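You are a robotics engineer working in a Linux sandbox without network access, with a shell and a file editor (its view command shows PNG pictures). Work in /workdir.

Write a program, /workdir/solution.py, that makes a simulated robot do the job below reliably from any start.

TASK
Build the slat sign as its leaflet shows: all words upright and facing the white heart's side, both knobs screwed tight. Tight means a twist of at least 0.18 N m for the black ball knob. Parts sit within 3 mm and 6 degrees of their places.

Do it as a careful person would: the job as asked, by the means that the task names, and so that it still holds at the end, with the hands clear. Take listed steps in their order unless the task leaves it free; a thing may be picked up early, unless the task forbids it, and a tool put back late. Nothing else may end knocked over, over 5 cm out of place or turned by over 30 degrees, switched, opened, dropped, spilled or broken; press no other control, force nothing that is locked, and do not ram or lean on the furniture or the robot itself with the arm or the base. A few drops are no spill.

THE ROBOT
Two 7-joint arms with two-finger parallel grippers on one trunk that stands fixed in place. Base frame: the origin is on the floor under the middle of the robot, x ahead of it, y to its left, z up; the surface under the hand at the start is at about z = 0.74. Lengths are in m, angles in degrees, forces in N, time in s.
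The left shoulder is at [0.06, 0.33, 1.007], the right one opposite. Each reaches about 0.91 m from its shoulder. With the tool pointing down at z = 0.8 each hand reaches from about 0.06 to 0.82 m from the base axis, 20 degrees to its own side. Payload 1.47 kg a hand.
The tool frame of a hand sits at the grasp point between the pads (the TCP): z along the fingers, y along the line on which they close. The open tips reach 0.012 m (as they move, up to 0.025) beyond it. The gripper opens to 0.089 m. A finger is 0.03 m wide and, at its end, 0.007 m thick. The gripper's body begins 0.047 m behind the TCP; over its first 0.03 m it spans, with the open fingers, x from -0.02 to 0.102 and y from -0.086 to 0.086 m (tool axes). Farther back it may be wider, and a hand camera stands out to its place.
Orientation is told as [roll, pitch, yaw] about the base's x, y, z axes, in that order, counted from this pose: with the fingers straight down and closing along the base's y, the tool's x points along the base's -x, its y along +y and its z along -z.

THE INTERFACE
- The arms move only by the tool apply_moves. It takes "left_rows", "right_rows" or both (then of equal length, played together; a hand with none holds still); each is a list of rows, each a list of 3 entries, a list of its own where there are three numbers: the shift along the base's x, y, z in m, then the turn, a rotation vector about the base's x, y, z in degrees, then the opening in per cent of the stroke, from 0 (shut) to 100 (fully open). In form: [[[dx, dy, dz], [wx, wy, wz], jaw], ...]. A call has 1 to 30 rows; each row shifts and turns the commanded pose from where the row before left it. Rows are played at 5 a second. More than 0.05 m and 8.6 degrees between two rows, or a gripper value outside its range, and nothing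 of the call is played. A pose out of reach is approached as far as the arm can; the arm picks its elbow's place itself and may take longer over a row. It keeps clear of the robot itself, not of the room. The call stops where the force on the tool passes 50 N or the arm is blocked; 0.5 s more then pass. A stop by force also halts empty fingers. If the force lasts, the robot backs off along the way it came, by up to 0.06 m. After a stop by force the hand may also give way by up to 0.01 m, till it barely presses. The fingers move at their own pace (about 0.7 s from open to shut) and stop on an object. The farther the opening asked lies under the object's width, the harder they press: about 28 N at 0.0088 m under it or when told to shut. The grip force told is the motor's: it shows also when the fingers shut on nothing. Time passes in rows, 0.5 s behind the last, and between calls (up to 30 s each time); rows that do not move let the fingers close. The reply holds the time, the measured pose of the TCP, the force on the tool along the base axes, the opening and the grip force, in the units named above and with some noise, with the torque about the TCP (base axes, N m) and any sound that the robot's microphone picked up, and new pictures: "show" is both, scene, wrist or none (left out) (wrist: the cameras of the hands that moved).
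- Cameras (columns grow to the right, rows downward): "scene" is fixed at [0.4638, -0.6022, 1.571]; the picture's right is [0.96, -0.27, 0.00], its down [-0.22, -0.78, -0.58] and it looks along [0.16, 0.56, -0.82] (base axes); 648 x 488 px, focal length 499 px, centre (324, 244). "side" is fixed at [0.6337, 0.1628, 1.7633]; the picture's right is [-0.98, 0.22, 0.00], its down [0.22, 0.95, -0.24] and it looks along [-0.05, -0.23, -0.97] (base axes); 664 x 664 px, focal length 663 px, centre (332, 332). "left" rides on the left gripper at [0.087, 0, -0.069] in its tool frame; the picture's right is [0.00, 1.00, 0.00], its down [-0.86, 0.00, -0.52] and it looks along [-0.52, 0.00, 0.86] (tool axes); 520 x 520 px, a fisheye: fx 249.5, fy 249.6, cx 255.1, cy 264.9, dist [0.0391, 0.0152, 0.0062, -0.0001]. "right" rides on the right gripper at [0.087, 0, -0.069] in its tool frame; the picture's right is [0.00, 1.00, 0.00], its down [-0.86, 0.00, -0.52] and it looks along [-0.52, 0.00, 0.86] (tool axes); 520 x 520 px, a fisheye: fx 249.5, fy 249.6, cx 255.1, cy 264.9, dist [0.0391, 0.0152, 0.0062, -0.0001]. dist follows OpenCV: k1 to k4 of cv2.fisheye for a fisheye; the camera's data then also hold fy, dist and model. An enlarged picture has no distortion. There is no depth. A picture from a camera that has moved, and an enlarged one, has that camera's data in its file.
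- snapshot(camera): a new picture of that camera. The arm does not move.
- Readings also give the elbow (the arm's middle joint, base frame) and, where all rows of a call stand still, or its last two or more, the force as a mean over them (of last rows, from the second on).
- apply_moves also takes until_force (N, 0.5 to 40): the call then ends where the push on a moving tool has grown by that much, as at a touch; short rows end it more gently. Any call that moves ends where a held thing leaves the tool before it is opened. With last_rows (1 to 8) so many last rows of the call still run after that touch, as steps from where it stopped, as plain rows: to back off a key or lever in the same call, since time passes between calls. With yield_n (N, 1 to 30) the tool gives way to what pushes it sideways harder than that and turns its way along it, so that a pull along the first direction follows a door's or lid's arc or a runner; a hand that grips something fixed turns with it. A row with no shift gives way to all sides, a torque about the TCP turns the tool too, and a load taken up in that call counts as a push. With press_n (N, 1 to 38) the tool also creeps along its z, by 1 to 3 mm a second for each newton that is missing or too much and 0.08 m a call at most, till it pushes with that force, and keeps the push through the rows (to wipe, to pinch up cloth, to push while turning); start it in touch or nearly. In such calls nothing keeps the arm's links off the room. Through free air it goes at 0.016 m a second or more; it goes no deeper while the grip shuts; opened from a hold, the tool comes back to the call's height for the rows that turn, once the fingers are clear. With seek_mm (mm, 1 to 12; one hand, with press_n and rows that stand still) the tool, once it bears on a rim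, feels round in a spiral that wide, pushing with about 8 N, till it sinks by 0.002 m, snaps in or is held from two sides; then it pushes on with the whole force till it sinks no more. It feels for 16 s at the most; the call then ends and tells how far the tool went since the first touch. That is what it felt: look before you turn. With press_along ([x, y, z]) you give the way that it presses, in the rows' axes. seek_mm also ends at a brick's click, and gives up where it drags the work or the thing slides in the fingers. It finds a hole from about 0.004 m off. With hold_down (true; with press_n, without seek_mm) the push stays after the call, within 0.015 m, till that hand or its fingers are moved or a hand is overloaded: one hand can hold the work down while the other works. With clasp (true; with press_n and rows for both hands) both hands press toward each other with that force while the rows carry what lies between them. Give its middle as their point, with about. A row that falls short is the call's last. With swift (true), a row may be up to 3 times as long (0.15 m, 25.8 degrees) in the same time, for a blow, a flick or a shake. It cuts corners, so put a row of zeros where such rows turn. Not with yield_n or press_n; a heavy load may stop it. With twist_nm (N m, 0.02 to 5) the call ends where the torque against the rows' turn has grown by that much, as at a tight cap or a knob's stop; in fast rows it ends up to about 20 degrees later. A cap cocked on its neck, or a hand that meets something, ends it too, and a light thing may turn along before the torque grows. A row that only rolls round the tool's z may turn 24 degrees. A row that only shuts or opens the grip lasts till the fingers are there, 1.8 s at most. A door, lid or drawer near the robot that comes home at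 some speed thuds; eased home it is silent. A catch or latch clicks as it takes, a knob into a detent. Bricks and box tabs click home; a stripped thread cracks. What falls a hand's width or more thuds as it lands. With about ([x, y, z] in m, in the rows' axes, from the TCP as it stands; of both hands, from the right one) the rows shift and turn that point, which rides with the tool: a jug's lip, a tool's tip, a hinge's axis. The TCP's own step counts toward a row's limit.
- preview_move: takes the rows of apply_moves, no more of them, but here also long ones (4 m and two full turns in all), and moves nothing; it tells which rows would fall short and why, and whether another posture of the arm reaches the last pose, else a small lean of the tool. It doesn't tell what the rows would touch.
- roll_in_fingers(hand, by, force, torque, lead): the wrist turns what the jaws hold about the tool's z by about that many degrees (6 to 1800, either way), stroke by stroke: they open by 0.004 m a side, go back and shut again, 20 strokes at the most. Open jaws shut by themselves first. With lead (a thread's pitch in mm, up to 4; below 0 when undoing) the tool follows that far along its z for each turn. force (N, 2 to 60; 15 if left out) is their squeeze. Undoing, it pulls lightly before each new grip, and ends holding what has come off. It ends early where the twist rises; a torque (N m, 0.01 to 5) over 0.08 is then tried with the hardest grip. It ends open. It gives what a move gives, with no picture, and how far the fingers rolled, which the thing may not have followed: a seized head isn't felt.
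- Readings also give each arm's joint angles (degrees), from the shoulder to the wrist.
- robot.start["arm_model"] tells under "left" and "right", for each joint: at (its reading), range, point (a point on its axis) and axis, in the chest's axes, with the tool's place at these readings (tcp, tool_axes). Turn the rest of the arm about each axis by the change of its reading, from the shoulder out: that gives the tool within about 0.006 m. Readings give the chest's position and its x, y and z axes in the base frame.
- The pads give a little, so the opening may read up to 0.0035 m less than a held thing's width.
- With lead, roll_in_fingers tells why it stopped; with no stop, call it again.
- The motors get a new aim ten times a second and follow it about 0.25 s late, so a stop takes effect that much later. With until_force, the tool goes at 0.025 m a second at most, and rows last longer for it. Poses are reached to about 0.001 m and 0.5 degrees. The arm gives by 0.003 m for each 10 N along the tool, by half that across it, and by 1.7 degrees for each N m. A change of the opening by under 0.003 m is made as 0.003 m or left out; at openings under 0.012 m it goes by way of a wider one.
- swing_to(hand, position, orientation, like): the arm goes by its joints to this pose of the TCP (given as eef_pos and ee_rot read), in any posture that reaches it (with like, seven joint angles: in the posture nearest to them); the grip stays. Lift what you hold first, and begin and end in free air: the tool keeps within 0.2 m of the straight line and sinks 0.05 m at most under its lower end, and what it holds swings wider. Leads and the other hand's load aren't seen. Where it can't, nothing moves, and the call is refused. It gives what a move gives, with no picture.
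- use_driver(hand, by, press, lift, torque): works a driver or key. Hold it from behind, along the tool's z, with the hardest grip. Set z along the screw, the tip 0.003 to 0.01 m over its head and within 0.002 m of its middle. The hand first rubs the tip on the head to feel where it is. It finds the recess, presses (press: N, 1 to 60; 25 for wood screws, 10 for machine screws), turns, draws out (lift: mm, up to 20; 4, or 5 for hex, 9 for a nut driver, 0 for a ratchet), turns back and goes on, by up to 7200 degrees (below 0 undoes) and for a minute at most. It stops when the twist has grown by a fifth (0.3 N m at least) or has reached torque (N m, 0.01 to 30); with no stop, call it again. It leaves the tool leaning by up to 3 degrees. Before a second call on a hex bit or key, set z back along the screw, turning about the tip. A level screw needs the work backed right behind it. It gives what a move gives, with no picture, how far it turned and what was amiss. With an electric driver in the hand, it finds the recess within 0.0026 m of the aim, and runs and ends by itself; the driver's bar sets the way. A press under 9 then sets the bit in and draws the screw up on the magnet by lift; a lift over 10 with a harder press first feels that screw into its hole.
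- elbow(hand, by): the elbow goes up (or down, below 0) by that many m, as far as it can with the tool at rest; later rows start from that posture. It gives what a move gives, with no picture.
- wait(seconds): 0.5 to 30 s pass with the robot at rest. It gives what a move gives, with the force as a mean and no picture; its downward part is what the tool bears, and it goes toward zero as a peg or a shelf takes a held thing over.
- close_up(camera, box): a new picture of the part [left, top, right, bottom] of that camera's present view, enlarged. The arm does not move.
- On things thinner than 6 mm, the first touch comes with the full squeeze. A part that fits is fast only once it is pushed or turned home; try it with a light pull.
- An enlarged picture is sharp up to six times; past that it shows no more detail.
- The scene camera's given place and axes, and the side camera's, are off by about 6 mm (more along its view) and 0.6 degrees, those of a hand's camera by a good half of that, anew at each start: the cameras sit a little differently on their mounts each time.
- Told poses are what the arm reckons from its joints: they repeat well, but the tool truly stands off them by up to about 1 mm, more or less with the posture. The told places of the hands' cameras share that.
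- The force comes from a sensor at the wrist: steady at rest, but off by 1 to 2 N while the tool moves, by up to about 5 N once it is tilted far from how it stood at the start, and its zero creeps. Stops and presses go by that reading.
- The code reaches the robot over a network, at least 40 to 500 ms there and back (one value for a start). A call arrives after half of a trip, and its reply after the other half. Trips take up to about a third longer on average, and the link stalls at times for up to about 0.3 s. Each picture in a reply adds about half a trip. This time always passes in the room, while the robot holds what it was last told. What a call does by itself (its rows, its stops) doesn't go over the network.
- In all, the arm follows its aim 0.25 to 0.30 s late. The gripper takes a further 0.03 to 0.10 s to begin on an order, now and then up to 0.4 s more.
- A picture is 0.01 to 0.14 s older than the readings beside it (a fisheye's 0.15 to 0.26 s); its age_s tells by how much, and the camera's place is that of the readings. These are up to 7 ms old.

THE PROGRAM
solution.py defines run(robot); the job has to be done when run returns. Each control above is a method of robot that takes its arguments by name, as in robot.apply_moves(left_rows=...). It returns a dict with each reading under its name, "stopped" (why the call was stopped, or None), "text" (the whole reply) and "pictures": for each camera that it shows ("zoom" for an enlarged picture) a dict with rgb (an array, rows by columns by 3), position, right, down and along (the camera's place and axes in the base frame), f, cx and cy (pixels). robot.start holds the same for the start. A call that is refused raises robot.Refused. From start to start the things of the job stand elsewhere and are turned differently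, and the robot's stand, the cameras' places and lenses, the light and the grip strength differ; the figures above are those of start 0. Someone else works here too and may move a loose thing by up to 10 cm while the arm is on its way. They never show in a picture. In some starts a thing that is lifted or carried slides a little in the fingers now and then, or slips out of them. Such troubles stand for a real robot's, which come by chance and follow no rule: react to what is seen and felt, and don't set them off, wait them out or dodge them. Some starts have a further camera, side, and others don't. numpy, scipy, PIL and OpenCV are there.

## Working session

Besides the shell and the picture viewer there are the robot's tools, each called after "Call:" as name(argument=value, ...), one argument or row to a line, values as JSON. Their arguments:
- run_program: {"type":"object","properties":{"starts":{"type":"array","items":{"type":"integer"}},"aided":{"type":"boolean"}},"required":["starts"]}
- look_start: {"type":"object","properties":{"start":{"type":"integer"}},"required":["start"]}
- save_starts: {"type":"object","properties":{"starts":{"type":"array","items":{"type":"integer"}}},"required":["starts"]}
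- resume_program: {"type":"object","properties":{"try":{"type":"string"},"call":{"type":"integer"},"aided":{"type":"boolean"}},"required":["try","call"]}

Start 0 reads:
time: 0.0
left_eef_pos: [0.3818, 0.0872, 1.0992]
left_ee_rot: [0.0, 0.0, 0.1]
left_wrist_force: [0.0, 0.0, 0.0]
left_moment: [0.0, 0.0, 0.0]
left_grip_width: 0.0889
left_grip_force: 0.1
left_joint angles: [49.1, -14.6, -10.3, 110.1, -2.6, 84.2, -140.5]
left_elbow: [0.051, 0.354, 1.304]
right_eef_pos: [0.3935, -0.244, 1.074]
right_ee_rot: [-0.1, 0.1, -0.1]
right_wrist_force: [0.0, 0.0, 0.0]
right_moment: [0.0, 0.0, 0.0]
right_grip_width: 0.0889
right_grip_force: 0.0
right_joint angles: [75.7, -40.2, -42.6, 122.7, -25.9, 89.4, -138.9]
right_elbow: [0.0551, -0.493, 1.2558]
chest position: [0.0, 0.0, 1.007]
chest axes: [[1.0, 0.0004, 0.0], [-0.0004, 1.0, 0.0], [0.0, 0.0, 1.0]]
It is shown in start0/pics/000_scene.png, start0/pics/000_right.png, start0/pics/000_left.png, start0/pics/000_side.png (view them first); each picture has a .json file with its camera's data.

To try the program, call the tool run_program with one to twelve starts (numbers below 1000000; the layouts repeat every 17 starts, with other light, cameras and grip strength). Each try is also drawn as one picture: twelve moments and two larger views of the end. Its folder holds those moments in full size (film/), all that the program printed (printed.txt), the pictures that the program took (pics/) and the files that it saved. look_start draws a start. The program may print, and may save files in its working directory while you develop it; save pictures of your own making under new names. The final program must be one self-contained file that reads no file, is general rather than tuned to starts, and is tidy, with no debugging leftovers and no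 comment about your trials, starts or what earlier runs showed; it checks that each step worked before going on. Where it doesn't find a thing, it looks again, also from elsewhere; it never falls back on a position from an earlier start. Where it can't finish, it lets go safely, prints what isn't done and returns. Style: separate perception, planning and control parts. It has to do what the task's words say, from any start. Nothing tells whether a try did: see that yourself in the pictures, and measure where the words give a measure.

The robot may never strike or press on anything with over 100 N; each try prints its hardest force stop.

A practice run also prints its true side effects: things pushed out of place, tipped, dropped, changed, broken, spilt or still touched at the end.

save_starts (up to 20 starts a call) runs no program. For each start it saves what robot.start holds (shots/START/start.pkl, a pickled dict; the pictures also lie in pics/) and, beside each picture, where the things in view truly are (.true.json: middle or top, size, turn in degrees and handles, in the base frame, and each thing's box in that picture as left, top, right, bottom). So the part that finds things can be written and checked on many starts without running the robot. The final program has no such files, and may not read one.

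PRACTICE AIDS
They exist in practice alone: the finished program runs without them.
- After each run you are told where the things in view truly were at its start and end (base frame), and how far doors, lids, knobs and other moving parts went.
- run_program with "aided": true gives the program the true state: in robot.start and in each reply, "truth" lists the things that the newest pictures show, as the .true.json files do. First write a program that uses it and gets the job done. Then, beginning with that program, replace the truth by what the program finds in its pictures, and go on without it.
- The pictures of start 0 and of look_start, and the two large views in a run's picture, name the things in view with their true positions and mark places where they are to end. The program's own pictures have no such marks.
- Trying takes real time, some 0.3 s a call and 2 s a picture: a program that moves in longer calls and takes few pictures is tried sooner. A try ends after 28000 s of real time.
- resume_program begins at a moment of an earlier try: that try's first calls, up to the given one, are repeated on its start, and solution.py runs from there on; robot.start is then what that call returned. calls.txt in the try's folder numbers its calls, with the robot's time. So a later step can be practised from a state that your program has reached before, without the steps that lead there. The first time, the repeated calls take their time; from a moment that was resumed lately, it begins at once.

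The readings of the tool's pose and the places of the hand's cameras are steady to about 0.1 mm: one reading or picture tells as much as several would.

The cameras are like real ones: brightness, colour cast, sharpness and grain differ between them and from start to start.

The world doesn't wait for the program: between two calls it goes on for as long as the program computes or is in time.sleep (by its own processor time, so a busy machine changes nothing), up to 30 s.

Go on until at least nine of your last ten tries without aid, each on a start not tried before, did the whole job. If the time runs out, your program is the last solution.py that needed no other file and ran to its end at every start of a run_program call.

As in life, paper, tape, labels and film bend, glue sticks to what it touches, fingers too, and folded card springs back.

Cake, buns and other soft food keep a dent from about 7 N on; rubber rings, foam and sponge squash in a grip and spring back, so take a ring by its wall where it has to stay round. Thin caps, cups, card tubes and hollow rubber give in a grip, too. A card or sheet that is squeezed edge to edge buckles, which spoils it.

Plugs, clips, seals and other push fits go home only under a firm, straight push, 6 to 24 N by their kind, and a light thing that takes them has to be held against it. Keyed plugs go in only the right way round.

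```bash
cd /workdir && ls -laR . | head -50 && cat start0/pics/*.json && nproc && free -g && python3 -V && pip list 2>/dev/null
```

```text
.:
total 16
drwxr-xr-x  4 agent agent 4096 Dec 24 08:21 .
drwxr-xr-x 22 root  root  4096 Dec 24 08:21 ..
drwxr-xr-x  2 agent agent 4096 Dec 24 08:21 pics
drwxr-xr-x  3 agent agent 4096 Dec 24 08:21 start0

./pics:
total 8
drwxr-xr-x 2 agent agent 4096 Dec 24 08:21 .
drwxr-xr-x 4 agent agent 4096 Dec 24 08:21 ..

./start0:
total 12
drwxr-xr-x 3 agent agent 4096 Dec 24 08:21 .
drwxr-xr-x 4 agent agent 4096 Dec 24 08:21 ..
drwxr-xr-x 2 agent agent 4096 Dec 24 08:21 pics

./start0/pics:
total 1884
drwxr-xr-x 2 agent agent   4096 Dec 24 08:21 .
drwxr-xr-x 3 agent agent   4096 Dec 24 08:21 ..
-rw-r--r-- 1 agent agent    271 Jan  1  1970 000_left.json
-rw-r--r-- 1 agent agent 390142 Jan  1  1970 000_left.png
-rw-r--r-- 1 agent agent    273 Jan  1  1970 000_right.json
-rw-r--r-- 1 agent agent 370411 Jan  1  1970 000_right.png
-rw-r--r-- 1 agent agent    197 Jan  1  1970 000_scene.json
-rw-r--r-- 1 agent agent 545149 Jan  1  1970 000_scene.png
-rw-r--r-- 1 agent agent    197 Jan  1  1970 000_side.json
-rw-r--r-- 1 agent agent 587206 Jan  1  1970 000_side.png
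{"position": [0.2945, 0.0877, 1.1683], "right": [-0.0011, 1.0, 0.0013], "down": [0.8547, 0.0003, 0.5191], "along": [0.5191, 0.0017, -0.8547], "f": 249.5, "cx": 255.1, "cy": 264.9, "fy": 249.6, "dist": [0.0391, 0.0152, 0.0062, -0.0001], "model": "fisheye", "age_s": 0.207}{"position": [0.3067, -0.2445, 1.144], "right": [0.0016, 1.0, -0.0005], "down": [0.8559, -0.0012, 0.5171], "along": [0.5171, -0.0013, -0.8559], "f": 249.5, "cx": 255.1, "cy": 264.9, "fy": 249.6, "dist": [0.0391, 0.0152, 0.0062, -0.0001], "model": "fisheye", "age_s": 0.181}{"position": [0.4638, -0.6022, 1.571], "right": [0.9618, -0.2739, 0.0], "down": [-0.2233, -0.7842, -0.579], "along": [0.1586, 0.5568, -0.8154], "f": 499.4, "cx": 324.0, "cy": 244.0, "age_s": 0.049}{"position": [0.6337, 0.1628, 1.7633], "right": [-0.9751, 0.2218, 0.0], "down": [0.2154, 0.947, -0.2384], "along": [-0.0529, -0.2325, -0.9712], "f": 663.0, "cx": 332.0, "cy": 332.0, "age_s": 0.038}2
               total        used        free      shared  buff/cache   available
Mem:               3           0           3           0           0           3
Swap:              0           0           0
Python 3.13.15
```

View /workdir/start0/pics/000_scene.png

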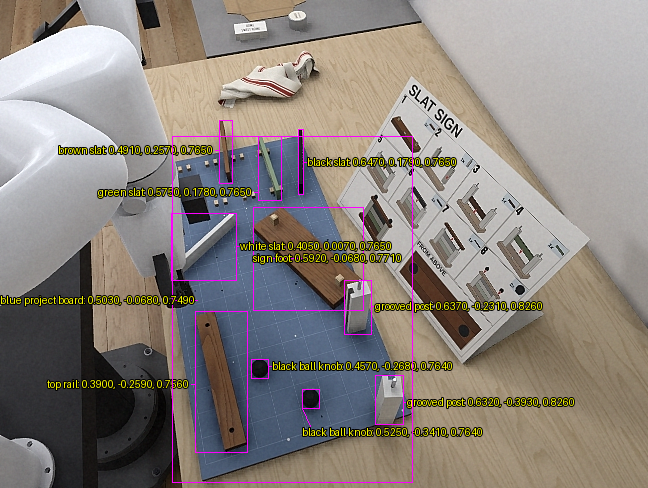

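View /workdir/start0/pics/000_right.png

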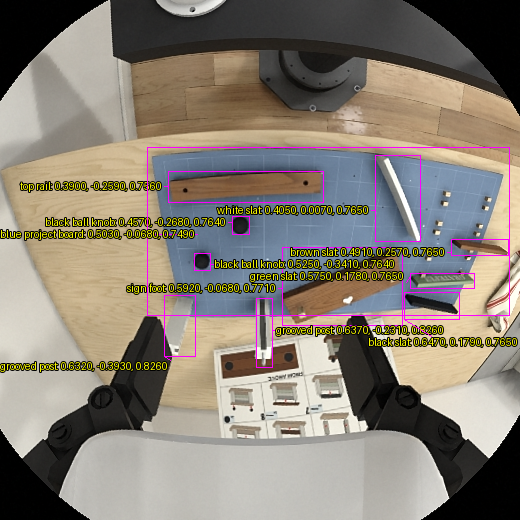

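View /workdir/start0/pics/000_left.png

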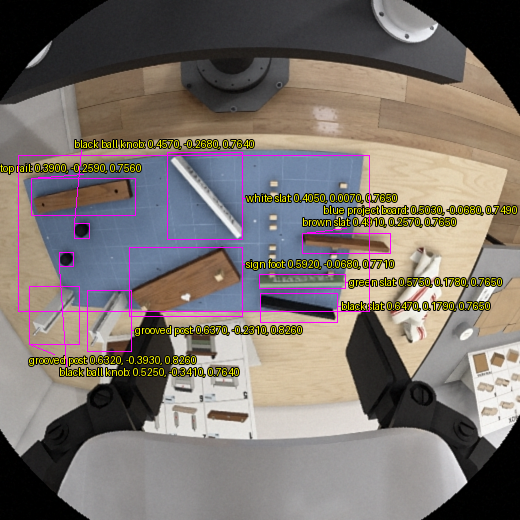

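View /workdir/start0/pics/000_side.png

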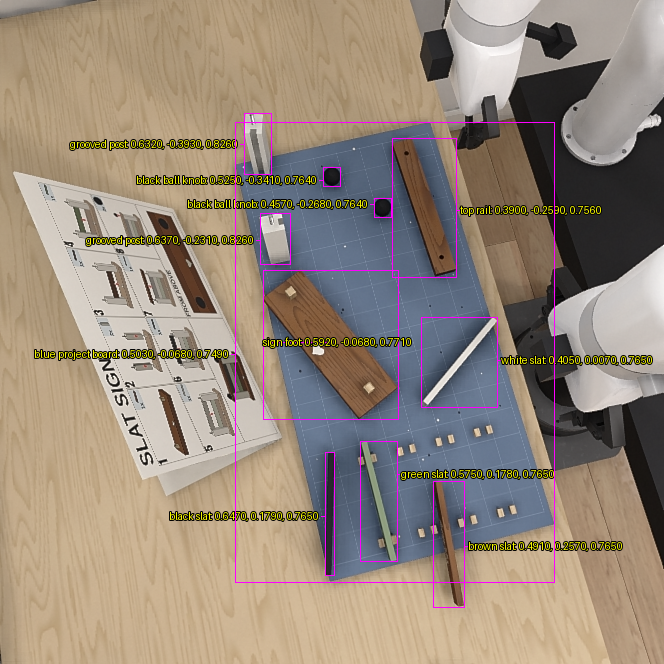

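Call:
save_starts(
  starts=[0,1,2,3,4,5,6,7,8,9,10,11,12,13,14,15,16],
)

```text
shots/0: start.pkl, pics/000_scene.true.json, pics/000_right.true.json, pics/000_left.true.json, pics/000_side.true.json
shots/1: start.pkl, pics/000_scene.true.json, pics/000_right.true.json, pics/000_left.true.json, pics/000_side.true.json
shots/2: start.pkl, pics/000_scene.true.json, pics/000_right.true.json, pics/000_left.true.json, pics/000_side.true.json
shots/3: start.pkl, pics/000_scene.true.json, pics/000_right.true.json, pics/000_left.true.json, pics/000_side.true.json
shots/4: start.pkl, pics/000_scene.true.json, pics/000_right.true.json, pics/000_left.true.json, pics/000_side.true.json
shots/5: start.pkl, pics/000_scene.true.json, pics/000_right.true.json, pics/000_left.true.json, pics/000_side.true.json
shots/6: start.pkl, pics/000_scene.true.json, pics/000_right.true.json, pics/000_left.true.json, pics/000_side.true.json
shots/7: start.pkl, pics/000_scene.true.json, pics/000_right.true.json, pics/000_left.true.json, pics/000_side.true.json
shots/8: start.pkl, pics/000_scene.true.json, pics/000_right.true.json, pics/000_left.true.json, pics/000_side.true.json
shots/9: start.pkl, pics/000_scene.true.json, pics/000_right.true.json, pics/000_left.true.json, pics/000_side.true.json
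shots/10: start.pkl, pics/000_scene.true.json, pics/000_right.true.json, pics/000_left.true.json, pics/000_side.true.json
shots/11: start.pkl, pics/000_scene.true.json, pics/000_right.true.json, pics/000_left.true.json, pics/000_side.true.json
shots/12: start.pkl, pics/000_scene.true.json, pics/000_right.true.json, pics/000_left.true.json, pics/000_side.true.json
shots/13: start.pkl, pics/000_scene.true.json, pics/000_right.true.json, pics/000_left.true.json, pics/000_side.true.json
shots/14: start.pkl, pics/000_scene.true.json, pics/000_right.true.json, pics/000_left.true.json, pics/000_side.true.json
shots/15: start.pkl, pics/000_scene.true.json, pics/000_right.true.json, pics/000_left.true.json, pics/000_side.true.json
shots/16: start.pkl, pics/000_scene.true.json, pics/000_right.true.json, pics/000_left.true.json, pics/000_side.true.json
```

```bash
cd /workdir && python3 -c "
import numpy, scipy, cv2, PIL; print(numpy.__version__, scipy.__version__, cv2.__version__, PIL.__version__)"; python3 -c "import torch" ; python3 -c "import sklearn"; python3 -c "import matplotlib"; python3 -c "import numba"; which gcc g++ cc; fc-list | head; ls /usr/share/fonts -R | head -30
```

```text
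2.3.5 1.16.1 4.12.0 12.3.0Traceback (most recent call last):
  File "<string>", line 1, in <module>
    import torch
ModuleNotFoundError: No module named 'torch'
Traceback (most recent call last):
  File "<string>", line 1, in <module>
    import sklearn
ModuleNotFoundError: No module named 'sklearn'
Traceback (most recent call last):
  File "<string>", line 1, in <module>
    import matplotlib
ModuleNotFoundError: No module named 'matplotlib'
Traceback (most recent call last):
  File "<string>", line 1, in <module>
    import numba
ModuleNotFoundError: No module named 'numba'
which: no gcc in (/usr/local/sbin:/usr/local/bin:/usr/sbin:/usr/bin:/sbin:/bin)
which: no g++ in (/usr/local/sbin:/usr/local/bin:/usr/sbin:/usr/bin:/sbin:/bin)
which: no cc in (/usr/local/sbin:/usr/local/bin:/usr/sbin:/usr/bin:/sbin:/bin)
bash: fc-list: command not found
ls: cannot access '/usr/share/fonts': No such file or directory
```

```bash
cd /workdir && ls shots/0/pics; cat shots/0/pics/000_side.true.json; python3 -c "
import pickle
d=pickle.load(open('shots/0/start.pkl','rb'))
for k,v in d.items():
    if k=='pictures':
        for c,p in v.items(): print(c,{a:(b if a!='rgb' else b.shape) for a,b in p.items()})
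    else: print(k,repr(v))
"
```

```text
000_left.json
000_left.png
000_left.true.json
000_right.json
000_right.png
000_right.true.json
000_scene.json
000_scene.png
000_scene.true.json
000_side.json
000_side.png
000_side.true.json
{"time_s": 0.0, "things": [{"name": "sign foot", "centre": [0.592, -0.068, 0.771], "size": [0.24, 0.076, 0.044], "yaw": 116.0, "tilt": 0, "foot_top_z": [0.749, 0.793], "box": [263, 270, 398, 419]}, {"name": "grooved post", "centre": [0.632, -0.393, 0.826], "size": [0.032, 0.026, 0.154], "yaw": 75.0, "tilt": 0, "foot_top_z": [0.749, 0.903], "box": [244, 113, 271, 174]}, {"name": "grooved post", "centre": [0.637, -0.231, 0.826], "size": [0.032, 0.026, 0.154], "yaw": 180.0, "tilt": 0, "foot_top_z": [0.749, 0.903], "box": [260, 213, 290, 264]}, {"name": "brown slat", "centre": [0.491, 0.257, 0.765], "size": [0.171, 0.009, 0.032], "yaw": 85.0, "tilt": 0, "foot_top_z": [0.749, 0.781], "box": [433, 481, 464, 607]}, {"name": "green slat", "centre": [0.575, 0.178, 0.765], "size": [0.171, 0.009, 0.032], "yaw": -89.0, "tilt": 0, "foot_top_z": [0.749, 0.781], "box": [360, 441, 397, 561]}, {"name": "white slat", "centre": [0.405, 0.007, 0.765], "size": [0.171, 0.009, 0.032], "yaw": -144.0, "tilt": 0, "foot_top_z": [0.749, 0.781], "box": [421, 317, 497, 407]}, {"name": "black slat", "centre": [0.647, 0.179, 0.765], "size": [0.171, 0.009, 0.032], "yaw": 76.0, "tilt": 0, "foot_top_z": [0.749, 0.781], "box": [325, 452, 334, 575]}, {"name": "top rail", "centre": [0.39, -0.259, 0.756], "size": [0.24, 0.034, 0.014], "yaw": -87.0, "tilt": 0, "foot_top_z": [0.749, 0.763], "box": [392, 138, 456, 277]}, {"name": "black ball knob", "centre": [0.457, -0.268, 0.764], "size": [0.028, 0.028, 0.03], "yaw": -111.0, "tilt": 0, "foot_top_z": [0.749, 0.779], "box": [374, 198,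 391, 217]}, {"name": "black ball knob", "centre": [0.525, -0.341, 0.764], "size": [0.028, 0.028, 0.03], "yaw": -110.0, "tilt": 0, "foot_top_z": [0.749, 0.779], "box": [323, 167, 340, 186]}, {"name": "blue project board", "centre": [0.503, -0.068, 0.749], "size": [0.68, 0.34, 0.019], "yaw": -89.0, "tilt": 0, "foot_top_z": [0.74, 0.759], "box": [235, 122, 554, 582]}]}stopped None
text 'time: 0.0\nleft_eef_pos: [0.3818, 0.0872, 1.0992]\nleft_ee_rot: [0.0, 0.0, 0.1]\nleft_wrist_force: [0.0, 0.0, 0.0]\nleft_moment: [0.0, 0.0, 0.0]\nleft_grip_width: 0.0889\nleft_grip_force: 0.1\nleft_joint angles: [49.1, -14.6, -10.3, 110.1, -2.6, 84.2, -140.5]\nleft_elbow: [0.051, 0.354, 1.304]\nright_eef_pos: [0.3935, -0.244, 1.074]\nright_ee_rot: [-0.1, 0.1, -0.1]\nright_wrist_force: [0.0, 0.0, 0.0]\nright_moment: [0.0, 0.0, 0.0]\nright_grip_width: 0.0889\nright_grip_force: 0.0\nright_joint angles: [75.7, -40.2, -42.6, 122.7, -25.9, 89.4, -138.9]\nright_elbow: [0.0551, -0.493, 1.2558]\nchest position: [0.0, 0.0, 1.007]\nchest axes: [[1.0, 0.0004, 0.0], [-0.0004, 1.0, 0.0], [0.0, 0.0, 1.0]]'
time 0.0
left_eef_pos [0.3818, 0.0872, 1.0992]
left_ee_rot [0.0, 0.0, 0.1]
left_wrist_force [0.0, 0.0, 0.0]
left_moment [0.0, 0.0, 0.0]
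left_grip_width 0.0889
left_grip_force 0.1
left_joint angles [49.1, -14.6, -10.3, 110.1, -2.6, 84.2, -140.5]
left_elbow [0.051, 0.354, 1.304]
right_eef_pos [0.3935, -0.244, 1.074]
right_ee_rot [-0.1, 0.1, -0.1]
right_wrist_force [0.0, 0.0, 0.0]
right_moment [0.0, 0.0, 0.0]
right_grip_width 0.0889
right_grip_force 0.0
right_joint angles [75.7, -40.2, -42.6, 122.7, -25.9, 89.4, -138.9]
right_elbow [0.0551, -0.493, 1.2558]
chest position [0.0, 0.0, 1.007]
chest axes [[1.0, 0.0004, 0.0], [-0.0004, 1.0, 0.0], [0.0, 0.0, 1.0]]
scene {'position': array([ 0.4638, -0.6022,  1.571 ]), 'right': array([ 0.9618, -0.2739,  0.    ]), 'down': array([-0.2233, -0.7842, -0.579 ]), 'along': array([ 0.1586,  0.5568, -0.8154]), 'f': 499.4, 'cx': 324.0, 'cy': 244.0, 'age_s': 0.049, 'rgb': (488, 648, 3)}
right {'position': array([ 0.3067, -0.2445,  1.144 ]), 'right': array([ 1.6e-03,  1.0e+00, -5.0e-04]), 'down': array([ 0.8559, -0.0012,  0.5171]), 'along': array([ 0.5171, -0.0013, -0.8559]), 'f': 249.5, 'cx': 255.1, 'cy': 264.9, 'fy': 249.6, 'dist': array([ 0.0391,  0.0152,  0.0062, -0.0001]), 'model': 'fisheye', 'age_s': 0.181, 'rgb': (520, 520, 3)}
left {'position': array([0.2945, 0.0877, 1.1683]), 'right': array([-0.0011,  1.    ,  0.0013]), 'down': array([8.547e-01, 3.000e-04, 5.191e-01]), 'along': array([ 0.5191,  0.0017, -0.8547]), 'f': 249.5, 'cx': 255.1, 'cy': 264.9, 'fy': 249.6, 'dist': array([ 0.0391,  0.0152,  0.0062, -0.0001]), 'model': 'fisheye', 'age_s': 0.207, 'rgb': (520, 520, 3)}
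side {'position': array([0.6337, 0.1628, 1.7633]), 'right': array([-0.9751,  0.2218,  0.    ]), 'down': array([ 0.2154,  0.947 , -0.2384]), 'along': array([-0.0529, -0.2325, -0.9712]), 'f': 663.0, 'cx': 332.0, 'cy': 332.0, 'age_s': 0.038, 'rgb': (664, 664, 3)}
arm_model {'left': {'at': [49.11, -14.57, -10.27, 110.14, -2.63, 84.19, -140.52], 'range': [[-175.0, 175.0], [-116.0, 118.0], [-175.0, 175.0], [-3.0, 181.0], [-175.0, 175.0], [-95.0, 178.0], [-175.0, 175.0]], 'point': [[0.06, 0.33, 0.0], [0.06, 0.33, 0.0], [0.0118, 0.3857, 0.2836], [0.0516, 0.354, 0.2966], [0.3231, 0.1354, 0.339], [0.3231, 0.1354, 0.339], [0.3818, 0.0872, 0.2421]], 'axis': [[0.0, 0.0, -1.0], [0.7559, 0.6546, 0.0], [0.1646, -0.1901, -0.9679], [0.6308, 0.7746, -0.0449], [-0.7686, 0.6317, 0.1009], [0.635, 0.7725, 0.0008], [-0.0007, -0.0004, 1.0]], 'slides': [False, False, False, False, False, False, False], 'tcp': [0.3819, 0.0872, 0.0923], 'tool_axes': [[-1.0, -0.0009, -0.0007], [-0.0009, 1.0, 0.0004], [0.0007, 0.0004, -1.0]]}, 'right': {'at': [75.73, -40.19, -42.58, 122.7, -25.91, 89.4, -138.88], 'range': [[-175.0, 175.0], [-116.0, 118.0], [-175.0, 175.0], [-3.0, 181.0], [-175.0, 175.0], [-95.0, 178.0], [-175.0, 175.0]], 'point': [[0.06, -0.33, 0.0], [0.06, -0.33, 0.0], [0.0134, -0.5133, 0.2238], [0.0551, -0.4934, 0.2488], [0.3364, -0.2936, 0.3141], [0.3364, -0.2936, 0.3141], [0.3936, -0.2439, 0.2169]], 'axis': [[0.0, 0.0, 1.0], [-0.9692, 0.2465, 0.0], [-0.1591, -0.6255, 0.7639], [-0.5862, 0.6824, 0.4367], [0.7544, 0.6563, -0.0127], [-0.6563, 0.7545, -0.0002], [-0.0016, -0.0016, -1.0]], 'slides': [False, False, False, False, False, False, False], 'tcp': [0.3933, -0.2441, 0.0671], 'tool_axes': [[-1.0, 0.0017, 0.0016], [0.0017, 1.0, -0.0016], [-0.0016, -0.0016, -1.0]]}}
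```

```bash
cd /workdir && mkdir -p v && cat > mont.py <<'E'
import pickle,cv2,numpy as np,json,sys
def mont(ims,cols,size=None):
    if size: ims=[cv2.resize(i,size,interpolation=cv2.INTER_AREA) for i in ims]
    h=max(i.shape[0] for i in ims); w=max(i.shape[1] for i in ims)
    rows=(len(ims)+cols-1)//cols
    o=np.zeros((rows*h,cols*w,3),np.uint8)
    for k,i in enumerate(ims):
        if i.ndim==2: i=np.dstack([i]*3)
        o[k//cols*h:k//cols*h+i.shape[0],k%cols*w:k%cols*w+i.shape[1]]=i
    return o
def save(n,im): cv2.imwrite(n,im[...,::-1] if im.ndim==3 else im)
def lab(im,t):
    im=np.ascontiguousarray(im).copy(); cv2.putText(im,str(t),(4,18),0,0.6,(255,0,0),2); return im
E
python3 -c "
from mont import *
S=[pickle.load(open(f'shots/{i}/start.pkl','rb')) for i in range(17)]
for k in range(3):
    save(f'v/sc{k}.png',mont([lab(S[i]['pictures']['scene']['rgb'],i) for i in range(6*k,min(17,6*k+6))],3))
for i,s in enumerate(S):
    print(i,list(s['pictures']),s['pictures']['scene']['position'],s['pictures']['scene']['f'],s['pictures']['scene']['rgb'].shape,s['pictures']['left']['f'],s['pictures']['left'].get('model'),s['pictures']['left']['rgb'].shape,s['chest position'],s['left_eef_pos'],s['right_eef_pos'])
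    T={}
    for c in s['pictures']:
        for t in json.load(open(f'shots/{i}/pics/000_{c}.true.json'))['things']:
            T[(t['name'],tuple(t['centre']))]=t
    for t in T.values(): print('    ',t['name'],t['centre'],t['size'],t['yaw'],t['tilt'],t['foot_top_z'])
"
```

```text
0 ['scene', 'right', 'left', 'side'] [ 0.4638 -0.6022  1.571 ] 499.4 (488, 648, 3) 249.5 fisheye (520, 520, 3) [0.0, 0.0, 1.007] [0.3818, 0.0872, 1.0992] [0.3935, -0.244, 1.074]
     sign foot [0.592, -0.068, 0.771] [0.24, 0.076, 0.044] 116.0 0 [0.749, 0.793]
     grooved post [0.632, -0.393, 0.826] [0.032, 0.026, 0.154] 75.0 0 [0.749, 0.903]
     grooved post [0.637, -0.231, 0.826] [0.032, 0.026, 0.154] 180.0 0 [0.749, 0.903]
     brown slat [0.491, 0.257, 0.765] [0.171, 0.009, 0.032] 85.0 0 [0.749, 0.781]
     green slat [0.575, 0.178, 0.765] [0.171, 0.009, 0.032] -89.0 0 [0.749, 0.781]
     white slat [0.405, 0.007, 0.765] [0.171, 0.009, 0.032] -144.0 0 [0.749, 0.781]
     black slat [0.647, 0.179, 0.765] [0.171, 0.009, 0.032] 76.0 0 [0.749, 0.781]
     top rail [0.39, -0.259, 0.756] [0.24, 0.034, 0.014] -87.0 0 [0.749, 0.763]
     black ball knob [0.457, -0.268, 0.764] [0.028, 0.028, 0.03] -111.0 0 [0.749, 0.779]
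     black ball knob [0.525, -0.341, 0.764] [0.028, 0.028, 0.03] -110.0 0 [0.749, 0.779]
     blue project board [0.503, -0.068, 0.749] [0.68, 0.34, 0.019] -89.0 0 [0.74, 0.759]
1 ['scene', 'right', 'left', 'side'] [0.5314 0.6545 1.4358] 639.4 (488, 648, 3) 249.5 fisheye (520, 520, 3) [0.0001, 0.0001, 1.0068] [0.3779, 0.1026, 1.076] [0.4717, -0.3489, 1.0285]
     sign foot [0.435, -0.07, 0.771] [0.24, 0.076, 0.044] -90.0 0 [0.749, 0.793]
     grooved post [0.519, -0.341, 0.826] [0.032, 0.026, 0.154] -89.0 0 [0.749, 0.903]
     grooved post [0.469, -0.368, 0.826] [0.032, 0.026, 0.154] -118.0 0 [0.749, 0.903]
     brown slat [0.264, 0.215, 0.765] [0.171, 0.009, 0.032] -107.0 0 [0.749, 0.781]
     green slat [0.584, 0.094, 0.765] [0.171, 0.009, 0.032] -100.0 0 [0.749, 0.781]
     white slat [0.331, 0.114, 0.765] [0.171, 0.009, 0.032] 92.0 0 [0.749, 0.781]
     black slat [0.43, 0.175, 0.765] [0.171, 0.009, 0.032] -90.0 0 [0.749, 0.781]
     top rail [0.3, -0.26, 0.756] [0.24, 0.034, 0.014] -88.0 0 [0.749, 0.763]
     black ball knob [0.404, -0.232, 0.764] [0.028, 0.028, 0.03] -151.0 0 [0.749, 0.779]
     black ball knob [0.467, -0.313, 0.764] [0.028, 0.028, 0.03] 170.0 0 [0.749, 0.779]
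     blue project board [0.415, -0.07, 0.749] [0.68, 0.34, 0.019] -90.0 0 [0.74, 0.759]
     slat sign leaflet [0.75, -0.099, 0.873] [0.42, 0.193, 0.265] -80.0 0 [0.74, 1.005]
2 ['scene', 'right', 'left', 'side'] [ 0.889  -0.6034  1.4529] 608.3 (488, 648, 3) 249.5 fisheye (520, 520, 3) [-0.0002, 0.0, 1.0069] [0.4499, 0.1075, 0.9916] [0.3808, -0.2622, 1.0593]
     sign foot [0.486, -0.129, 0.771] [0.24, 0.076, 0.044] -55.0 0 [0.749, 0.793]
     grooved post [0.373, -0.293, 0.826] [0.032, 0.026, 0.154] -130.0 0 [0.749, 0.903]
     grooved post [0.498, -0.304, 0.826] [0.032, 0.026, 0.154] 67.0 0 [0.749, 0.903]
     brown slat [0.364, 0.118, 0.765] [0.171, 0.009, 0.032] -89.0 0 [0.749, 0.781]
     green slat [0.452, 0.184, 0.765] [0.171, 0.009, 0.032] 120.0 0 [0.749, 0.781]
     white slat [0.268, 0.189, 0.765] [0.171, 0.009, 0.032] -101.0 0 [0.749, 0.781]
     black slat [0.553, 0.125, 0.765] [0.171, 0.009, 0.032] -100.0 0 [0.749, 0.781]
     top rail [0.302, -0.318, 0.756] [0.24, 0.034, 0.014] -87.0 0 [0.749, 0.763]
     black ball knob [0.567, -0.323, 0.764] [0.028, 0.028, 0.03] -84.0 0 [0.749, 0.779]
     black ball knob [0.489, -0.385, 0.764] [0.028, 0.028, 0.03] -22.0 0 [0.749, 0.779]
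     blue project board [0.414, -0.126, 0.749] [0.68, 0.34, 0.019] -89.0 0 [0.74, 0.759]
     slat sign leaflet [0.739, -0.002, 0.873] [0.42, 0.193, 0.265] -92.0 0 [0.74, 1.005]
3 ['scene', 'right', 'left', 'side'] [0.4512 0.69   1.5429] 466.2 (488, 648, 3) 249.5 fisheye (520, 520, 3) [-0.0002, 0.0002, 1.0069] [0.3709, 0.1244, 1.0983] [0.4016, -0.2304, 1.0867]
     sign foot [0.627, -0.061, 0.771] [0.24, 0.076, 0.044] -99.0 0 [0.749, 0.793]
     grooved post [0.667, -0.261, 0.826] [0.032, 0.026, 0.154] -175.0 0 [0.749, 0.903]
     grooved post [0.678, -0.214, 0.826] [0.032, 0.026, 0.154] 178.0 0 [0.749, 0.903]
     brown slat [0.495, 0.359, 0.765] [0.171, 0.009, 0.032] -83.0 0 [0.749, 0.781]
     green slat [0.317, 0.107, 0.747] [0.171, 0.009, 0.032] 107.0 102 [0.734, 0.761]
     white slat [0.41, 0.275, 0.765] [0.171, 0.009, 0.032] -90.0 0 [0.749, 0.781]
     black slat [0.629, 0.329, 0.765] [0.171, 0.009, 0.032] 110.0 0 [0.749, 0.781]
     top rail [0.4, -0.16, 0.756] [0.24, 0.034, 0.014] -88.0 0 [0.749, 0.763]
     black ball knob [0.508, -0.329, 0.755] [0.028, 0.028, 0.03] 162.0 0 [0.74, 0.77]
     black ball knob [0.569, -0.302, 0.764] [0.028, 0.028, 0.03] 96.0 0 [0.749, 0.779]
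     blue project board [0.515, 0.03, 0.749] [0.68, 0.34, 0.019] -90.0 0 [0.74, 0.759]
4 ['scene', 'right', 'left', 'side'] [0.9899 0.3803 1.566 ] 580.7 (488, 648, 3) 249.5 fisheye (520, 520, 3) [-0.0, -0.0, 1.0068] [0.5254, 0.0327, 1.0237] [0.4322, -0.3407, 1.0527]
     sign foot [0.505, -0.093, 0.771] [0.24, 0.076, 0.044] 9.0 0 [0.749, 0.793]
     grooved post [0.637, -0.331, 0.826] [0.032, 0.026, 0.154] -116.0 0 [0.749, 0.903]
     grooved post [0.524, -0.548, 0.753] [0.032, 0.026, 0.154] 177.0 90 [0.74, 0.766]
     brown slat [0.471, 0.141, 0.765] [0.171, 0.009, 0.032] -91.0 0 [0.749, 0.781]
     green slat [0.655, -0.028, 0.765] [0.171, 0.009, 0.032] 87.0 0 [0.749, 0.781]
     white slat [0.392, 0.207, 0.765] [0.171, 0.009, 0.032] -116.0 0 [0.749, 0.781]
     black slat [0.533, 0.094, 0.765] [0.171, 0.009, 0.032] -99.0 0 [0.749, 0.781]
     top rail [0.395, -0.292, 0.756] [0.24, 0.034, 0.014] -89.0 0 [0.749, 0.763]
     black ball knob [0.534, -0.408, 0.764] [0.028, 0.028, 0.03] -97.0 0 [0.749, 0.779]
     black ball knob [0.331, -0.067, 0.76] [0.028, 0.028, 0.03] -152.0 26 [0.738, 0.781]
     blue project board [0.513, -0.104, 0.749] [0.68, 0.34, 0.019] -91.0 0 [0.74, 0.759]
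     slat sign leaflet [0.857, -0.167, 0.873] [0.42, 0.193, 0.265] -106.0 0 [0.74, 1.005]
5 ['scene', 'right', 'left', 'side'] [0.8896 0.6501 1.7725] 670.4 (488, 648, 3) 249.5 fisheye (520, 520, 3) [0.0, -0.0001, 1.007] [0.446, 0.1232, 1.0394] [0.4594, -0.3106, 1.0265]
     sign foot [0.502, -0.068, 0.771] [0.24, 0.076, 0.044] 110.0 0 [0.749, 0.793]
     grooved post [0.554, -0.343, 0.826] [0.032, 0.026, 0.154] -167.0 0 [0.749, 0.903]
     grooved post [0.437, -0.339, 0.826] [0.032, 0.026, 0.154] -23.0 0 [0.749, 0.903]
     brown slat [0.539, 0.171, 0.765] [0.171, 0.009, 0.032] 83.0 0 [0.749, 0.781]
     green slat [0.261, 0.231, 0.765] [0.171, 0.009, 0.032] 68.0 0 [0.749, 0.781]
     white slat [0.372, 0.258, 0.765] [0.171, 0.009, 0.032] 87.0 0 [0.749, 0.781]
     black slat [0.429, 0.166, 0.765] [0.171, 0.009, 0.032] -91.0 0 [0.749, 0.781]
     top rail [0.293, -0.267, 0.756] [0.24, 0.034, 0.014] -89.0 0 [0.749, 0.763]
     black ball knob [0.219, -0.306, 0.754] [0.028, 0.028, 0.03] 90.0 90 [0.737, 0.77]
     black ball knob [0.56, -0.256, 0.764] [0.028, 0.028, 0.03] 125.0 0 [0.749, 0.779]
     blue project board [0.411, -0.079, 0.749] [0.68, 0.34, 0.019] -91.0 0 [0.74, 0.759]
     slat sign leaflet [0.719, -0.057, 0.873] [0.42, 0.193, 0.265] -86.0 0 [0.74, 1.005]
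6 ['scene', 'right', 'left', 'side'] [0.2232 0.6518 1.408 ] 482.5 (488, 648, 3) 249.5 fisheye (520, 520, 3) [0.0002, 0.0002, 1.007] [0.3497, 0.1765, 1.1014] [0.4493, -0.1116, 0.9965]
     sign foot [0.483, -0.01, 0.771] [0.24, 0.076, 0.044] -89.0 0 [0.749, 0.793]
     grooved post [0.584, -0.376, 0.817] [0.032, 0.026, 0.154] 114.0 0 [0.74, 0.894]
     grooved post [0.694, -0.266, 0.798] [0.032, 0.026, 0.154] -88.0 52 [0.74, 0.856]
     brown slat [0.601, 0.111, 0.765] [0.171, 0.009, 0.032] -73.0 0 [0.749, 0.781]
     green slat [0.562, 0.266, 0.765] [0.171, 0.009, 0.032] -168.0 0 [0.749, 0.781]
     white slat [0.343, 0.267, 0.765] [0.171, 0.009, 0.032] -24.0 0 [0.749, 0.781]
     black slat [0.417, 0.153, 0.765] [0.171, 0.009, 0.032] -174.0 0 [0.749, 0.781]
     top rail [0.349, -0.201, 0.756] [0.24, 0.034, 0.014] -87.0 0 [0.749, 0.763]
     black ball knob [0.411, 0.073, 0.764] [0.028, 0.028, 0.03] 172.0 0 [0.749, 0.779]
     black ball knob [0.575, -0.221, 0.764] [0.028, 0.028, 0.03] -80.0 0 [0.749, 0.779]
     blue project board [0.463, -0.01, 0.749] [0.68, 0.34, 0.019] -89.0 0 [0.74, 0.759]
     slat sign leaflet [0.788, -0.1, 0.873] [0.42, 0.193, 0.265] -87.0 0 [0.74, 1.005]
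7 ['scene', 'right', 'left', 'side'] [0.97   0.8151 1.8273] 664.4 (488, 648, 3) 249.5 fisheye (520, 520, 3) [0.0, -0.0002, 1.0071] [0.4236, 0.1857, 1.0329] [0.3733, -0.1177, 1.1011]
     sign foot [0.537, 0.036, 0.771] [0.24, 0.076, 0.044] -90.0 0 [0.749, 0.793]
     grooved post [0.405, -0.397, 0.756] [0.032, 0.026, 0.154] -104.0 90 [0.74, 0.772]
     grooved post [0.613, -0.3, 0.826] [0.032, 0.026, 0.154] -14.0 0 [0.749, 0.903]
     brown slat [0.527, 0.315, 0.765] [0.171, 0.009, 0.032] -142.0 0 [0.749, 0.781]
     green slat [0.677, 0.331, 0.765] [0.171, 0.009, 0.032] 100.0 0 [0.749, 0.781]
     white slat [0.358, 0.343, 0.765] [0.171, 0.009, 0.032] 81.0 0 [0.749, 0.781]
     black slat [0.647, 0.119, 0.765] [0.171, 0.009, 0.032] 83.0 0 [0.749, 0.781]
     top rail [0.403, -0.155, 0.756] [0.24, 0.034, 0.014] -88.0 0 [0.749, 0.763]
     black ball knob [0.37, 0.134, 0.764] [0.028, 0.028, 0.03] -34.0 0 [0.749, 0.779]
     black ball knob [0.522, -0.321, 0.755] [0.028, 0.028, 0.03] -130.0 0 [0.74, 0.77]
     blue project board [0.517, 0.035, 0.749] [0.68, 0.34, 0.019] -90.0 0 [0.74, 0.759]
8 ['scene', 'right', 'left', 'side'] [ 0.7647 -0.6589  1.4836] 502.9 (488, 648, 3) 249.5 fisheye (520, 520, 3) [0.0001, 0.0, 1.007] [0.4559, 0.0801, 0.9983] [0.3842, -0.2574, 1.0813]
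     sign foot [0.383, -0.108, 0.771] [0.24, 0.076, 0.044] 95.0 0 [0.749, 0.793]
     grooved post [0.559, -0.295, 0.826] [0.032, 0.026, 0.154] -43.0 0 [0.749, 0.903]
     grooved post [0.463, -0.315, 0.826] [0.032, 0.026, 0.154] -19.0 0 [0.749, 0.903]
     brown slat [0.294, 0.194, 0.765] [0.171, 0.009, 0.032] -137.0 0 [0.749, 0.781]
     green slat [0.553, 0.017, 0.765] [0.171, 0.009, 0.032] 68.0 0 [0.749, 0.781]
     white slat [0.258, 0.028, 0.765] [0.171, 0.009, 0.032] -73.0 0 [0.749, 0.781]
     black slat [0.43, 0.175, 0.765] [0.171, 0.009, 0.032] -90.0 0 [0.749, 0.781]
     top rail [0.3, -0.26, 0.756] [0.24, 0.034, 0.014] -88.0 0 [0.749, 0.763]
     black ball knob [0.526, -0.44, 0.754] [0.028, 0.028, 0.03] -139.0 135 [0.73, 0.779]
     black ball knob [0.465, -0.436, 0.755] [0.028, 0.028, 0.03] 10.0 0 [0.74, 0.77]
     blue project board [0.415, -0.07, 0.749] [0.68, 0.34, 0.019] -90.0 0 [0.74, 0.759]
     slat sign leaflet [0.732, -0.142, 0.873] [0.42, 0.193, 0.265] -92.0 0 [0.74, 1.005]
9 ['scene', 'right', 'left', 'side'] [0.7396 0.6532 1.4411] 489.0 (488, 648, 3) 249.5 fisheye (520, 520, 3) [0.0001, 0.0001, 1.0069] [0.4231, 0.1884, 1.0261] [0.4249, -0.184, 1.0648]
     sign foot [0.544, 0.001, 0.771] [0.24, 0.076, 0.044] 108.0 0 [0.749, 0.793]
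     grooved post [0.624, -0.286, 0.826] [0.032, 0.026, 0.154] -141.0 0 [0.749, 0.903]
     grooved post [0.564, -0.348, 0.826] [0.032, 0.026, 0.154] 13.0 0 [0.749, 0.903]
     brown slat [0.424, 0.228, 0.765] [0.171, 0.009, 0.032] -89.0 0 [0.749, 0.781]
     green slat [0.556, 0.327, 0.765] [0.171, 0.009, 0.032] 119.0 7 [0.74, 0.79]
     white slat [0.341, 0.267, 0.765] [0.171, 0.009, 0.032] -46.0 0 [0.749, 0.781]
     black slat [0.329, 0.084, 0.765] [0.171, 0.009, 0.032] -42.0 0 [0.749, 0.781]
     top rail [0.359, -0.208, 0.756] [0.24, 0.034, 0.014] -87.0 0 [0.749, 0.763]
     black ball knob [0.562, -0.274, 0.764] [0.028, 0.028, 0.03] 28.0 0 [0.749, 0.779]
     black ball knob [0.579, -0.188, 0.764] [0.028, 0.028, 0.03] -70.0 0 [0.749, 0.779]
     blue project board [0.472, -0.017, 0.749] [0.68, 0.34, 0.019] -89.0 0 [0.74, 0.759]
     slat sign leaflet [0.798, 0.052, 0.873] [0.42, 0.193, 0.265] -96.0 0 [0.74, 1.005]
10 ['scene', 'right', 'left', 'side'] [0.638  0.5199 1.5886] 560.6 (488, 648, 3) 249.5 fisheye (520, 520, 3) [-0.0001, -0.0001, 1.0069] [0.3788, 0.1008, 1.1002] [0.3989, -0.2335, 1.0774]
     sign foot [0.56, -0.004, 0.771] [0.24, 0.076, 0.044] 77.0 0 [0.749, 0.793]
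     grooved post [0.556, -0.237, 0.826] [0.032, 0.026, 0.154] 101.0 0 [0.749, 0.903]
     grooved post [0.409, -0.481, 0.756] [0.032, 0.026, 0.154] -108.0 90 [0.74, 0.772]
     brown slat [0.397, 0.256, 0.765] [0.171, 0.009, 0.032] 113.0 0 [0.749, 0.781]
     green slat [0.572, 0.256, 0.765] [0.171, 0.009, 0.032] 107.0 0 [0.749, 0.781]
     white slat [0.325, 0.055, 0.765] [0.171, 0.009, 0.032] -140.0 0 [0.749, 0.781]
     black slat [0.48, 0.225, 0.765] [0.171, 0.009, 0.032] -90.0 0 [0.749, 0.781]
     top rail [0.35, -0.21, 0.756] [0.24, 0.034, 0.014] -88.0 0 [0.749, 0.763]
     black ball knob [0.492, -0.348, 0.764] [0.028, 0.028, 0.03] -87.0 0 [0.749, 0.779]
     black ball knob [0.573, -0.3, 0.764] [0.028, 0.028, 0.03] -125.0 0 [0.749, 0.779]
     blue project board [0.465, -0.02, 0.749] [0.68, 0.34, 0.019] -90.0 0 [0.74, 0.759]
11 ['scene', 'right', 'left', 'side'] [ 0.9172 -0.1038  1.5909] 557.6 (488, 648, 3) 249.5 fisheye (520, 520, 3) [-0.0, -0.0, 1.007] [0.4208, 0.1946, 1.0739] [0.4275, -0.1781, 1.0437]
     sign foot [0.37, 0.092, 0.771] [0.24, 0.076, 0.044] -156.0 0 [0.749, 0.793]
     grooved post [0.517, -0.211, 0.826] [0.032, 0.026, 0.154] -16.0 0 [0.749, 0.903]
     grooved post [0.449, -0.304, 0.826] [0.032, 0.026, 0.154] -136.0 0 [0.749, 0.903]
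     brown slat [0.255, 0.311, 0.765] [0.171, 0.009, 0.032] -116.0 0 [0.749, 0.781]
     green slat [0.578, 0.162, 0.765] [0.171, 0.009, 0.032] -92.0 0 [0.749, 0.781]
     white slat [0.341, 0.343, 0.765] [0.171, 0.009, 0.032] 97.0 0 [0.749, 0.781]
     black slat [0.482, 0.36, 0.765] [0.171, 0.009, 0.032] 67.0 0 [0.749, 0.781]
     top rail [0.29, -0.156, 0.756] [0.24, 0.034, 0.014] -90.0 0 [0.749, 0.763]
     black ball knob [0.359, -0.182, 0.764] [0.028, 0.028, 0.03] -81.0 0 [0.749, 0.779]
     black ball knob [0.438, -0.244, 0.764] [0.028, 0.028, 0.03] 69.0 0 [0.749, 0.779]
     blue project board [0.41, 0.031, 0.749] [0.68, 0.34, 0.019] -92.0 0 [0.74, 0.759]
     slat sign leaflet [0.741, 0.115, 0.873] [0.42, 0.193, 0.265] -94.0 0 [0.74, 1.005]
12 ['scene', 'right', 'left', 'side'] [0.7752 0.5397 1.4764] 525.4 (488, 648, 3) 249.5 fisheye (520, 520, 3) [0.0002, 0.0, 1.007] [0.4321, 0.1649, 1.0068] [0.429, -0.1717, 1.0014]
     sign foot [0.42, 0.034, 0.771] [0.24, 0.076, 0.044] -3.0 0 [0.749, 0.793]
     grooved post [0.537, -0.329, 0.826] [0.032, 0.026, 0.154] -157.0 0 [0.749, 0.903]
     grooved post [0.531, -0.232, 0.826] [0.032, 0.026, 0.154] -99.0 0 [0.749, 0.903]
     brown slat [0.348, 0.183, 0.765] [0.171, 0.009, 0.032] 94.0 0 [0.749, 0.781]
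     green slat [0.48, 0.14, 0.765] [0.171, 0.009, 0.032] 165.0 0 [0.749, 0.781]
     white slat [0.397, 0.278, 0.765] [0.171, 0.009, 0.032] 92.0 0 [0.749, 0.781]
     black slat [0.549, 0.277, 0.765] [0.171, 0.009, 0.032] -107.0 0 [0.749, 0.781]
     top rail [0.288, -0.178, 0.756] [0.24, 0.034, 0.014] -90.0 0 [0.749, 0.763]
     black ball knob [0.372, -0.275, 0.764] [0.028, 0.028, 0.03] -156.0 0 [0.749, 0.779]
     black ball knob [0.551, -0.164, 0.764] [0.028, 0.028, 0.03] 159.0 0 [0.749, 0.779]
     blue project board [0.41, 0.008, 0.749] [0.68, 0.34, 0.019] -92.0 0 [0.74, 0.759]
     slat sign leaflet [0.731, 0.115, 0.873] [0.42, 0.193, 0.265] -83.0 0 [0.74, 1.005]
13 ['scene', 'right', 'left', 'side'] [ 0.1206 -0.4285  1.587 ] 556.6 (488, 648, 3) 249.5 fisheye (520, 520, 3) [0.0002, 0.0001, 1.007] [0.3793, 0.0999, 1.0605] [0.5552, -0.3422, 1.0107]
     sign foot [0.628, -0.072, 0.771] [0.24, 0.076, 0.044] -16.0 0 [0.749, 0.793]
     grooved post [0.598, 0.062, 0.826] [0.032, 0.026, 0.154] -54.0 0 [0.749, 0.903]
     grooved post [0.543, -0.344, 0.826] [0.032, 0.026, 0.154] 159.0 0 [0.749, 0.903]
     brown slat [0.55, 0.123, 0.765] [0.171, 0.009, 0.032] 95.0 0 [0.749, 0.781]
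     green slat [0.716, 0.139, 0.765] [0.171, 0.009, 0.032] 106.0 0 [0.749, 0.781]
     white slat [0.488, 0.301, 0.765] [0.171, 0.009, 0.032] -85.0 0 [0.749, 0.781]
     black slat [0.369, 0.269, 0.748] [0.171, 0.009, 0.032] -70.0 102 [0.733, 0.762]
     top rail [0.45, -0.21, 0.756] [0.24, 0.034, 0.014] -88.0 0 [0.749, 0.763]
     black ball knob [0.63, -0.207, 0.764] [0.028, 0.028, 0.03] 73.0 0 [0.749, 0.779]
     black ball knob [0.628, -0.28, 0.764] [0.028, 0.028, 0.03] 177.0 0 [0.749, 0.779]
     blue project board [0.565, -0.02, 0.749] [0.68, 0.34, 0.019] -90.0 0 [0.74, 0.759]
14 ['scene', 'right', 'left', 'side'] [0.1513 0.658  1.5369] 609.3 (488, 648, 3) 249.5 fisheye (520, 520, 3) [0.0001, 0.0001, 1.0069] [0.4303, 0.1697, 1.0751] [0.3784, -0.1008, 1.0698]
     sign foot [0.371, 0.094, 0.771] [0.24, 0.076, 0.044] -8.0 0 [0.749, 0.793]
     grooved post [0.36, -0.142, 0.826] [0.032, 0.026, 0.154] 35.0 0 [0.749, 0.903]
     grooved post [0.447, -0.276, 0.826] [0.032, 0.026, 0.154] -103.0 0 [0.749, 0.903]
     brown slat [0.34, 0.355, 0.765] [0.171, 0.009, 0.032] -75.0 0 [0.749, 0.781]
     green slat [0.438, 0.209, 0.765] [0.171, 0.009, 0.032] -170.0 0 [0.749, 0.781]
     white slat [0.263, 0.258, 0.765] [0.171, 0.009, 0.032] -110.0 0 [0.749, 0.781]
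     black slat [0.563, 0.18, 0.765] [0.171, 0.009, 0.032] 95.0 0 [0.749, 0.781]
     top rail [0.291, -0.137, 0.756] [0.24, 0.034, 0.014] -88.0 0 [0.749, 0.763]
     black ball knob [0.565, -0.136, 0.764] [0.028, 0.028, 0.03] -166.0 0 [0.749, 0.779]
     black ball knob [0.516, -0.191, 0.764] [0.028, 0.028, 0.03] 40.0 0 [0.749, 0.779]
     blue project board [0.407, 0.052, 0.749] [0.68, 0.34, 0.019] -90.0 0 [0.74, 0.759]
     slat sign leaflet [0.733, 0.172, 0.873] [0.42, 0.193, 0.265] -81.0 0 [0.74, 1.005]
15 ['scene', 'right', 'left', 'side'] [0.9337 0.1838 1.5944] 570.8 (488, 648, 3) 249.5 fisheye (520, 520, 3) [0.0001, 0.0001, 1.007] [0.3773, 0.1051, 1.0739] [0.409, -0.2175, 1.0634]
     sign foot [0.608, -0.1, 0.771] [0.24, 0.076, 0.044] 92.0 0 [0.749, 0.793]
     grooved post [0.596, -0.429, 0.826] [0.032, 0.026, 0.154] 124.0 0 [0.749, 0.903]
     grooved post [0.601, -0.318, 0.826] [0.032, 0.026, 0.154] -169.0 0 [0.749, 0.903]
     brown slat [0.623, 0.17, 0.765] [0.171, 0.009, 0.032] 42.0 0 [0.749, 0.781]
     green slat [0.54, 0.125, 0.765] [0.171, 0.009, 0.032] -90.0 0 [0.749, 0.781]
     white slat [0.343, -0.023, 0.765] [0.171, 0.009, 0.032] 122.0 0 [0.749, 0.781]
     black slat [0.459, 0.195, 0.765] [0.171, 0.009, 0.032] -85.0 0 [0.749, 0.781]
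     top rail [0.35, -0.31, 0.756] [0.24, 0.034, 0.014] -88.0 0 [0.749, 0.763]
     black ball knob [0.284, -0.259, 0.76] [0.028, 0.028, 0.03] 116.0 29 [0.738, 0.782]
     black ball knob [0.473, -0.456, 0.764] [0.028, 0.028, 0.03] 114.0 0 [0.749, 0.779]
     blue project board [0.465, -0.12, 0.749] [0.68, 0.34, 0.019] -90.0 0 [0.74, 0.759]
16 ['scene', 'right', 'left', 'side'] [-0.1782  0.3228  1.4413] 597.2 (488, 648, 3) 249.5 fisheye (520, 520, 3) [-0.0001, 0.0001, 1.007] [0.3864, 0.0664, 1.1011] [0.3791, -0.3759, 1.0889]
     sign foot [0.387, -0.107, 0.771] [0.24, 0.076, 0.044] 88.0 0 [0.749, 0.793]
     grooved post [0.534, -0.323, 0.826] [0.032, 0.026, 0.154] 2.0 0 [0.749, 0.903]
     grooved post [0.467, -0.277, 0.826] [0.032, 0.026, 0.154] 179.0 0 [0.749, 0.903]
     brown slat [0.577, 0.06, 0.765] [0.171, 0.009, 0.032] 88.0 0 [0.749, 0.781]
     green slat [0.263, 0.131, 0.765] [0.171, 0.009, 0.032] 86.0 0 [0.749, 0.781]
     white slat [0.302, 0.118, 0.765] [0.171, 0.009, 0.032] -89.0 0 [0.749, 0.781]
     black slat [0.422, 0.121, 0.765] [0.171, 0.009, 0.032] -89.0 0 [0.749, 0.781]
     top rail [0.303, -0.317, 0.756] [0.24, 0.034, 0.014] -87.0 0 [0.749, 0.763]
     black ball knob [0.445, -0.447, 0.764] [0.028, 0.028, 0.03] -112.0 0 [0.749, 0.779]
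     black ball knob [0.367, -0.326, 0.764] [0.028, 0.028, 0.03] -124.0 0 [0.749, 0.779]
     blue project board [0.413, -0.125, 0.749] [0.68, 0.34, 0.019] -89.0 0 [0.74, 0.759]
```

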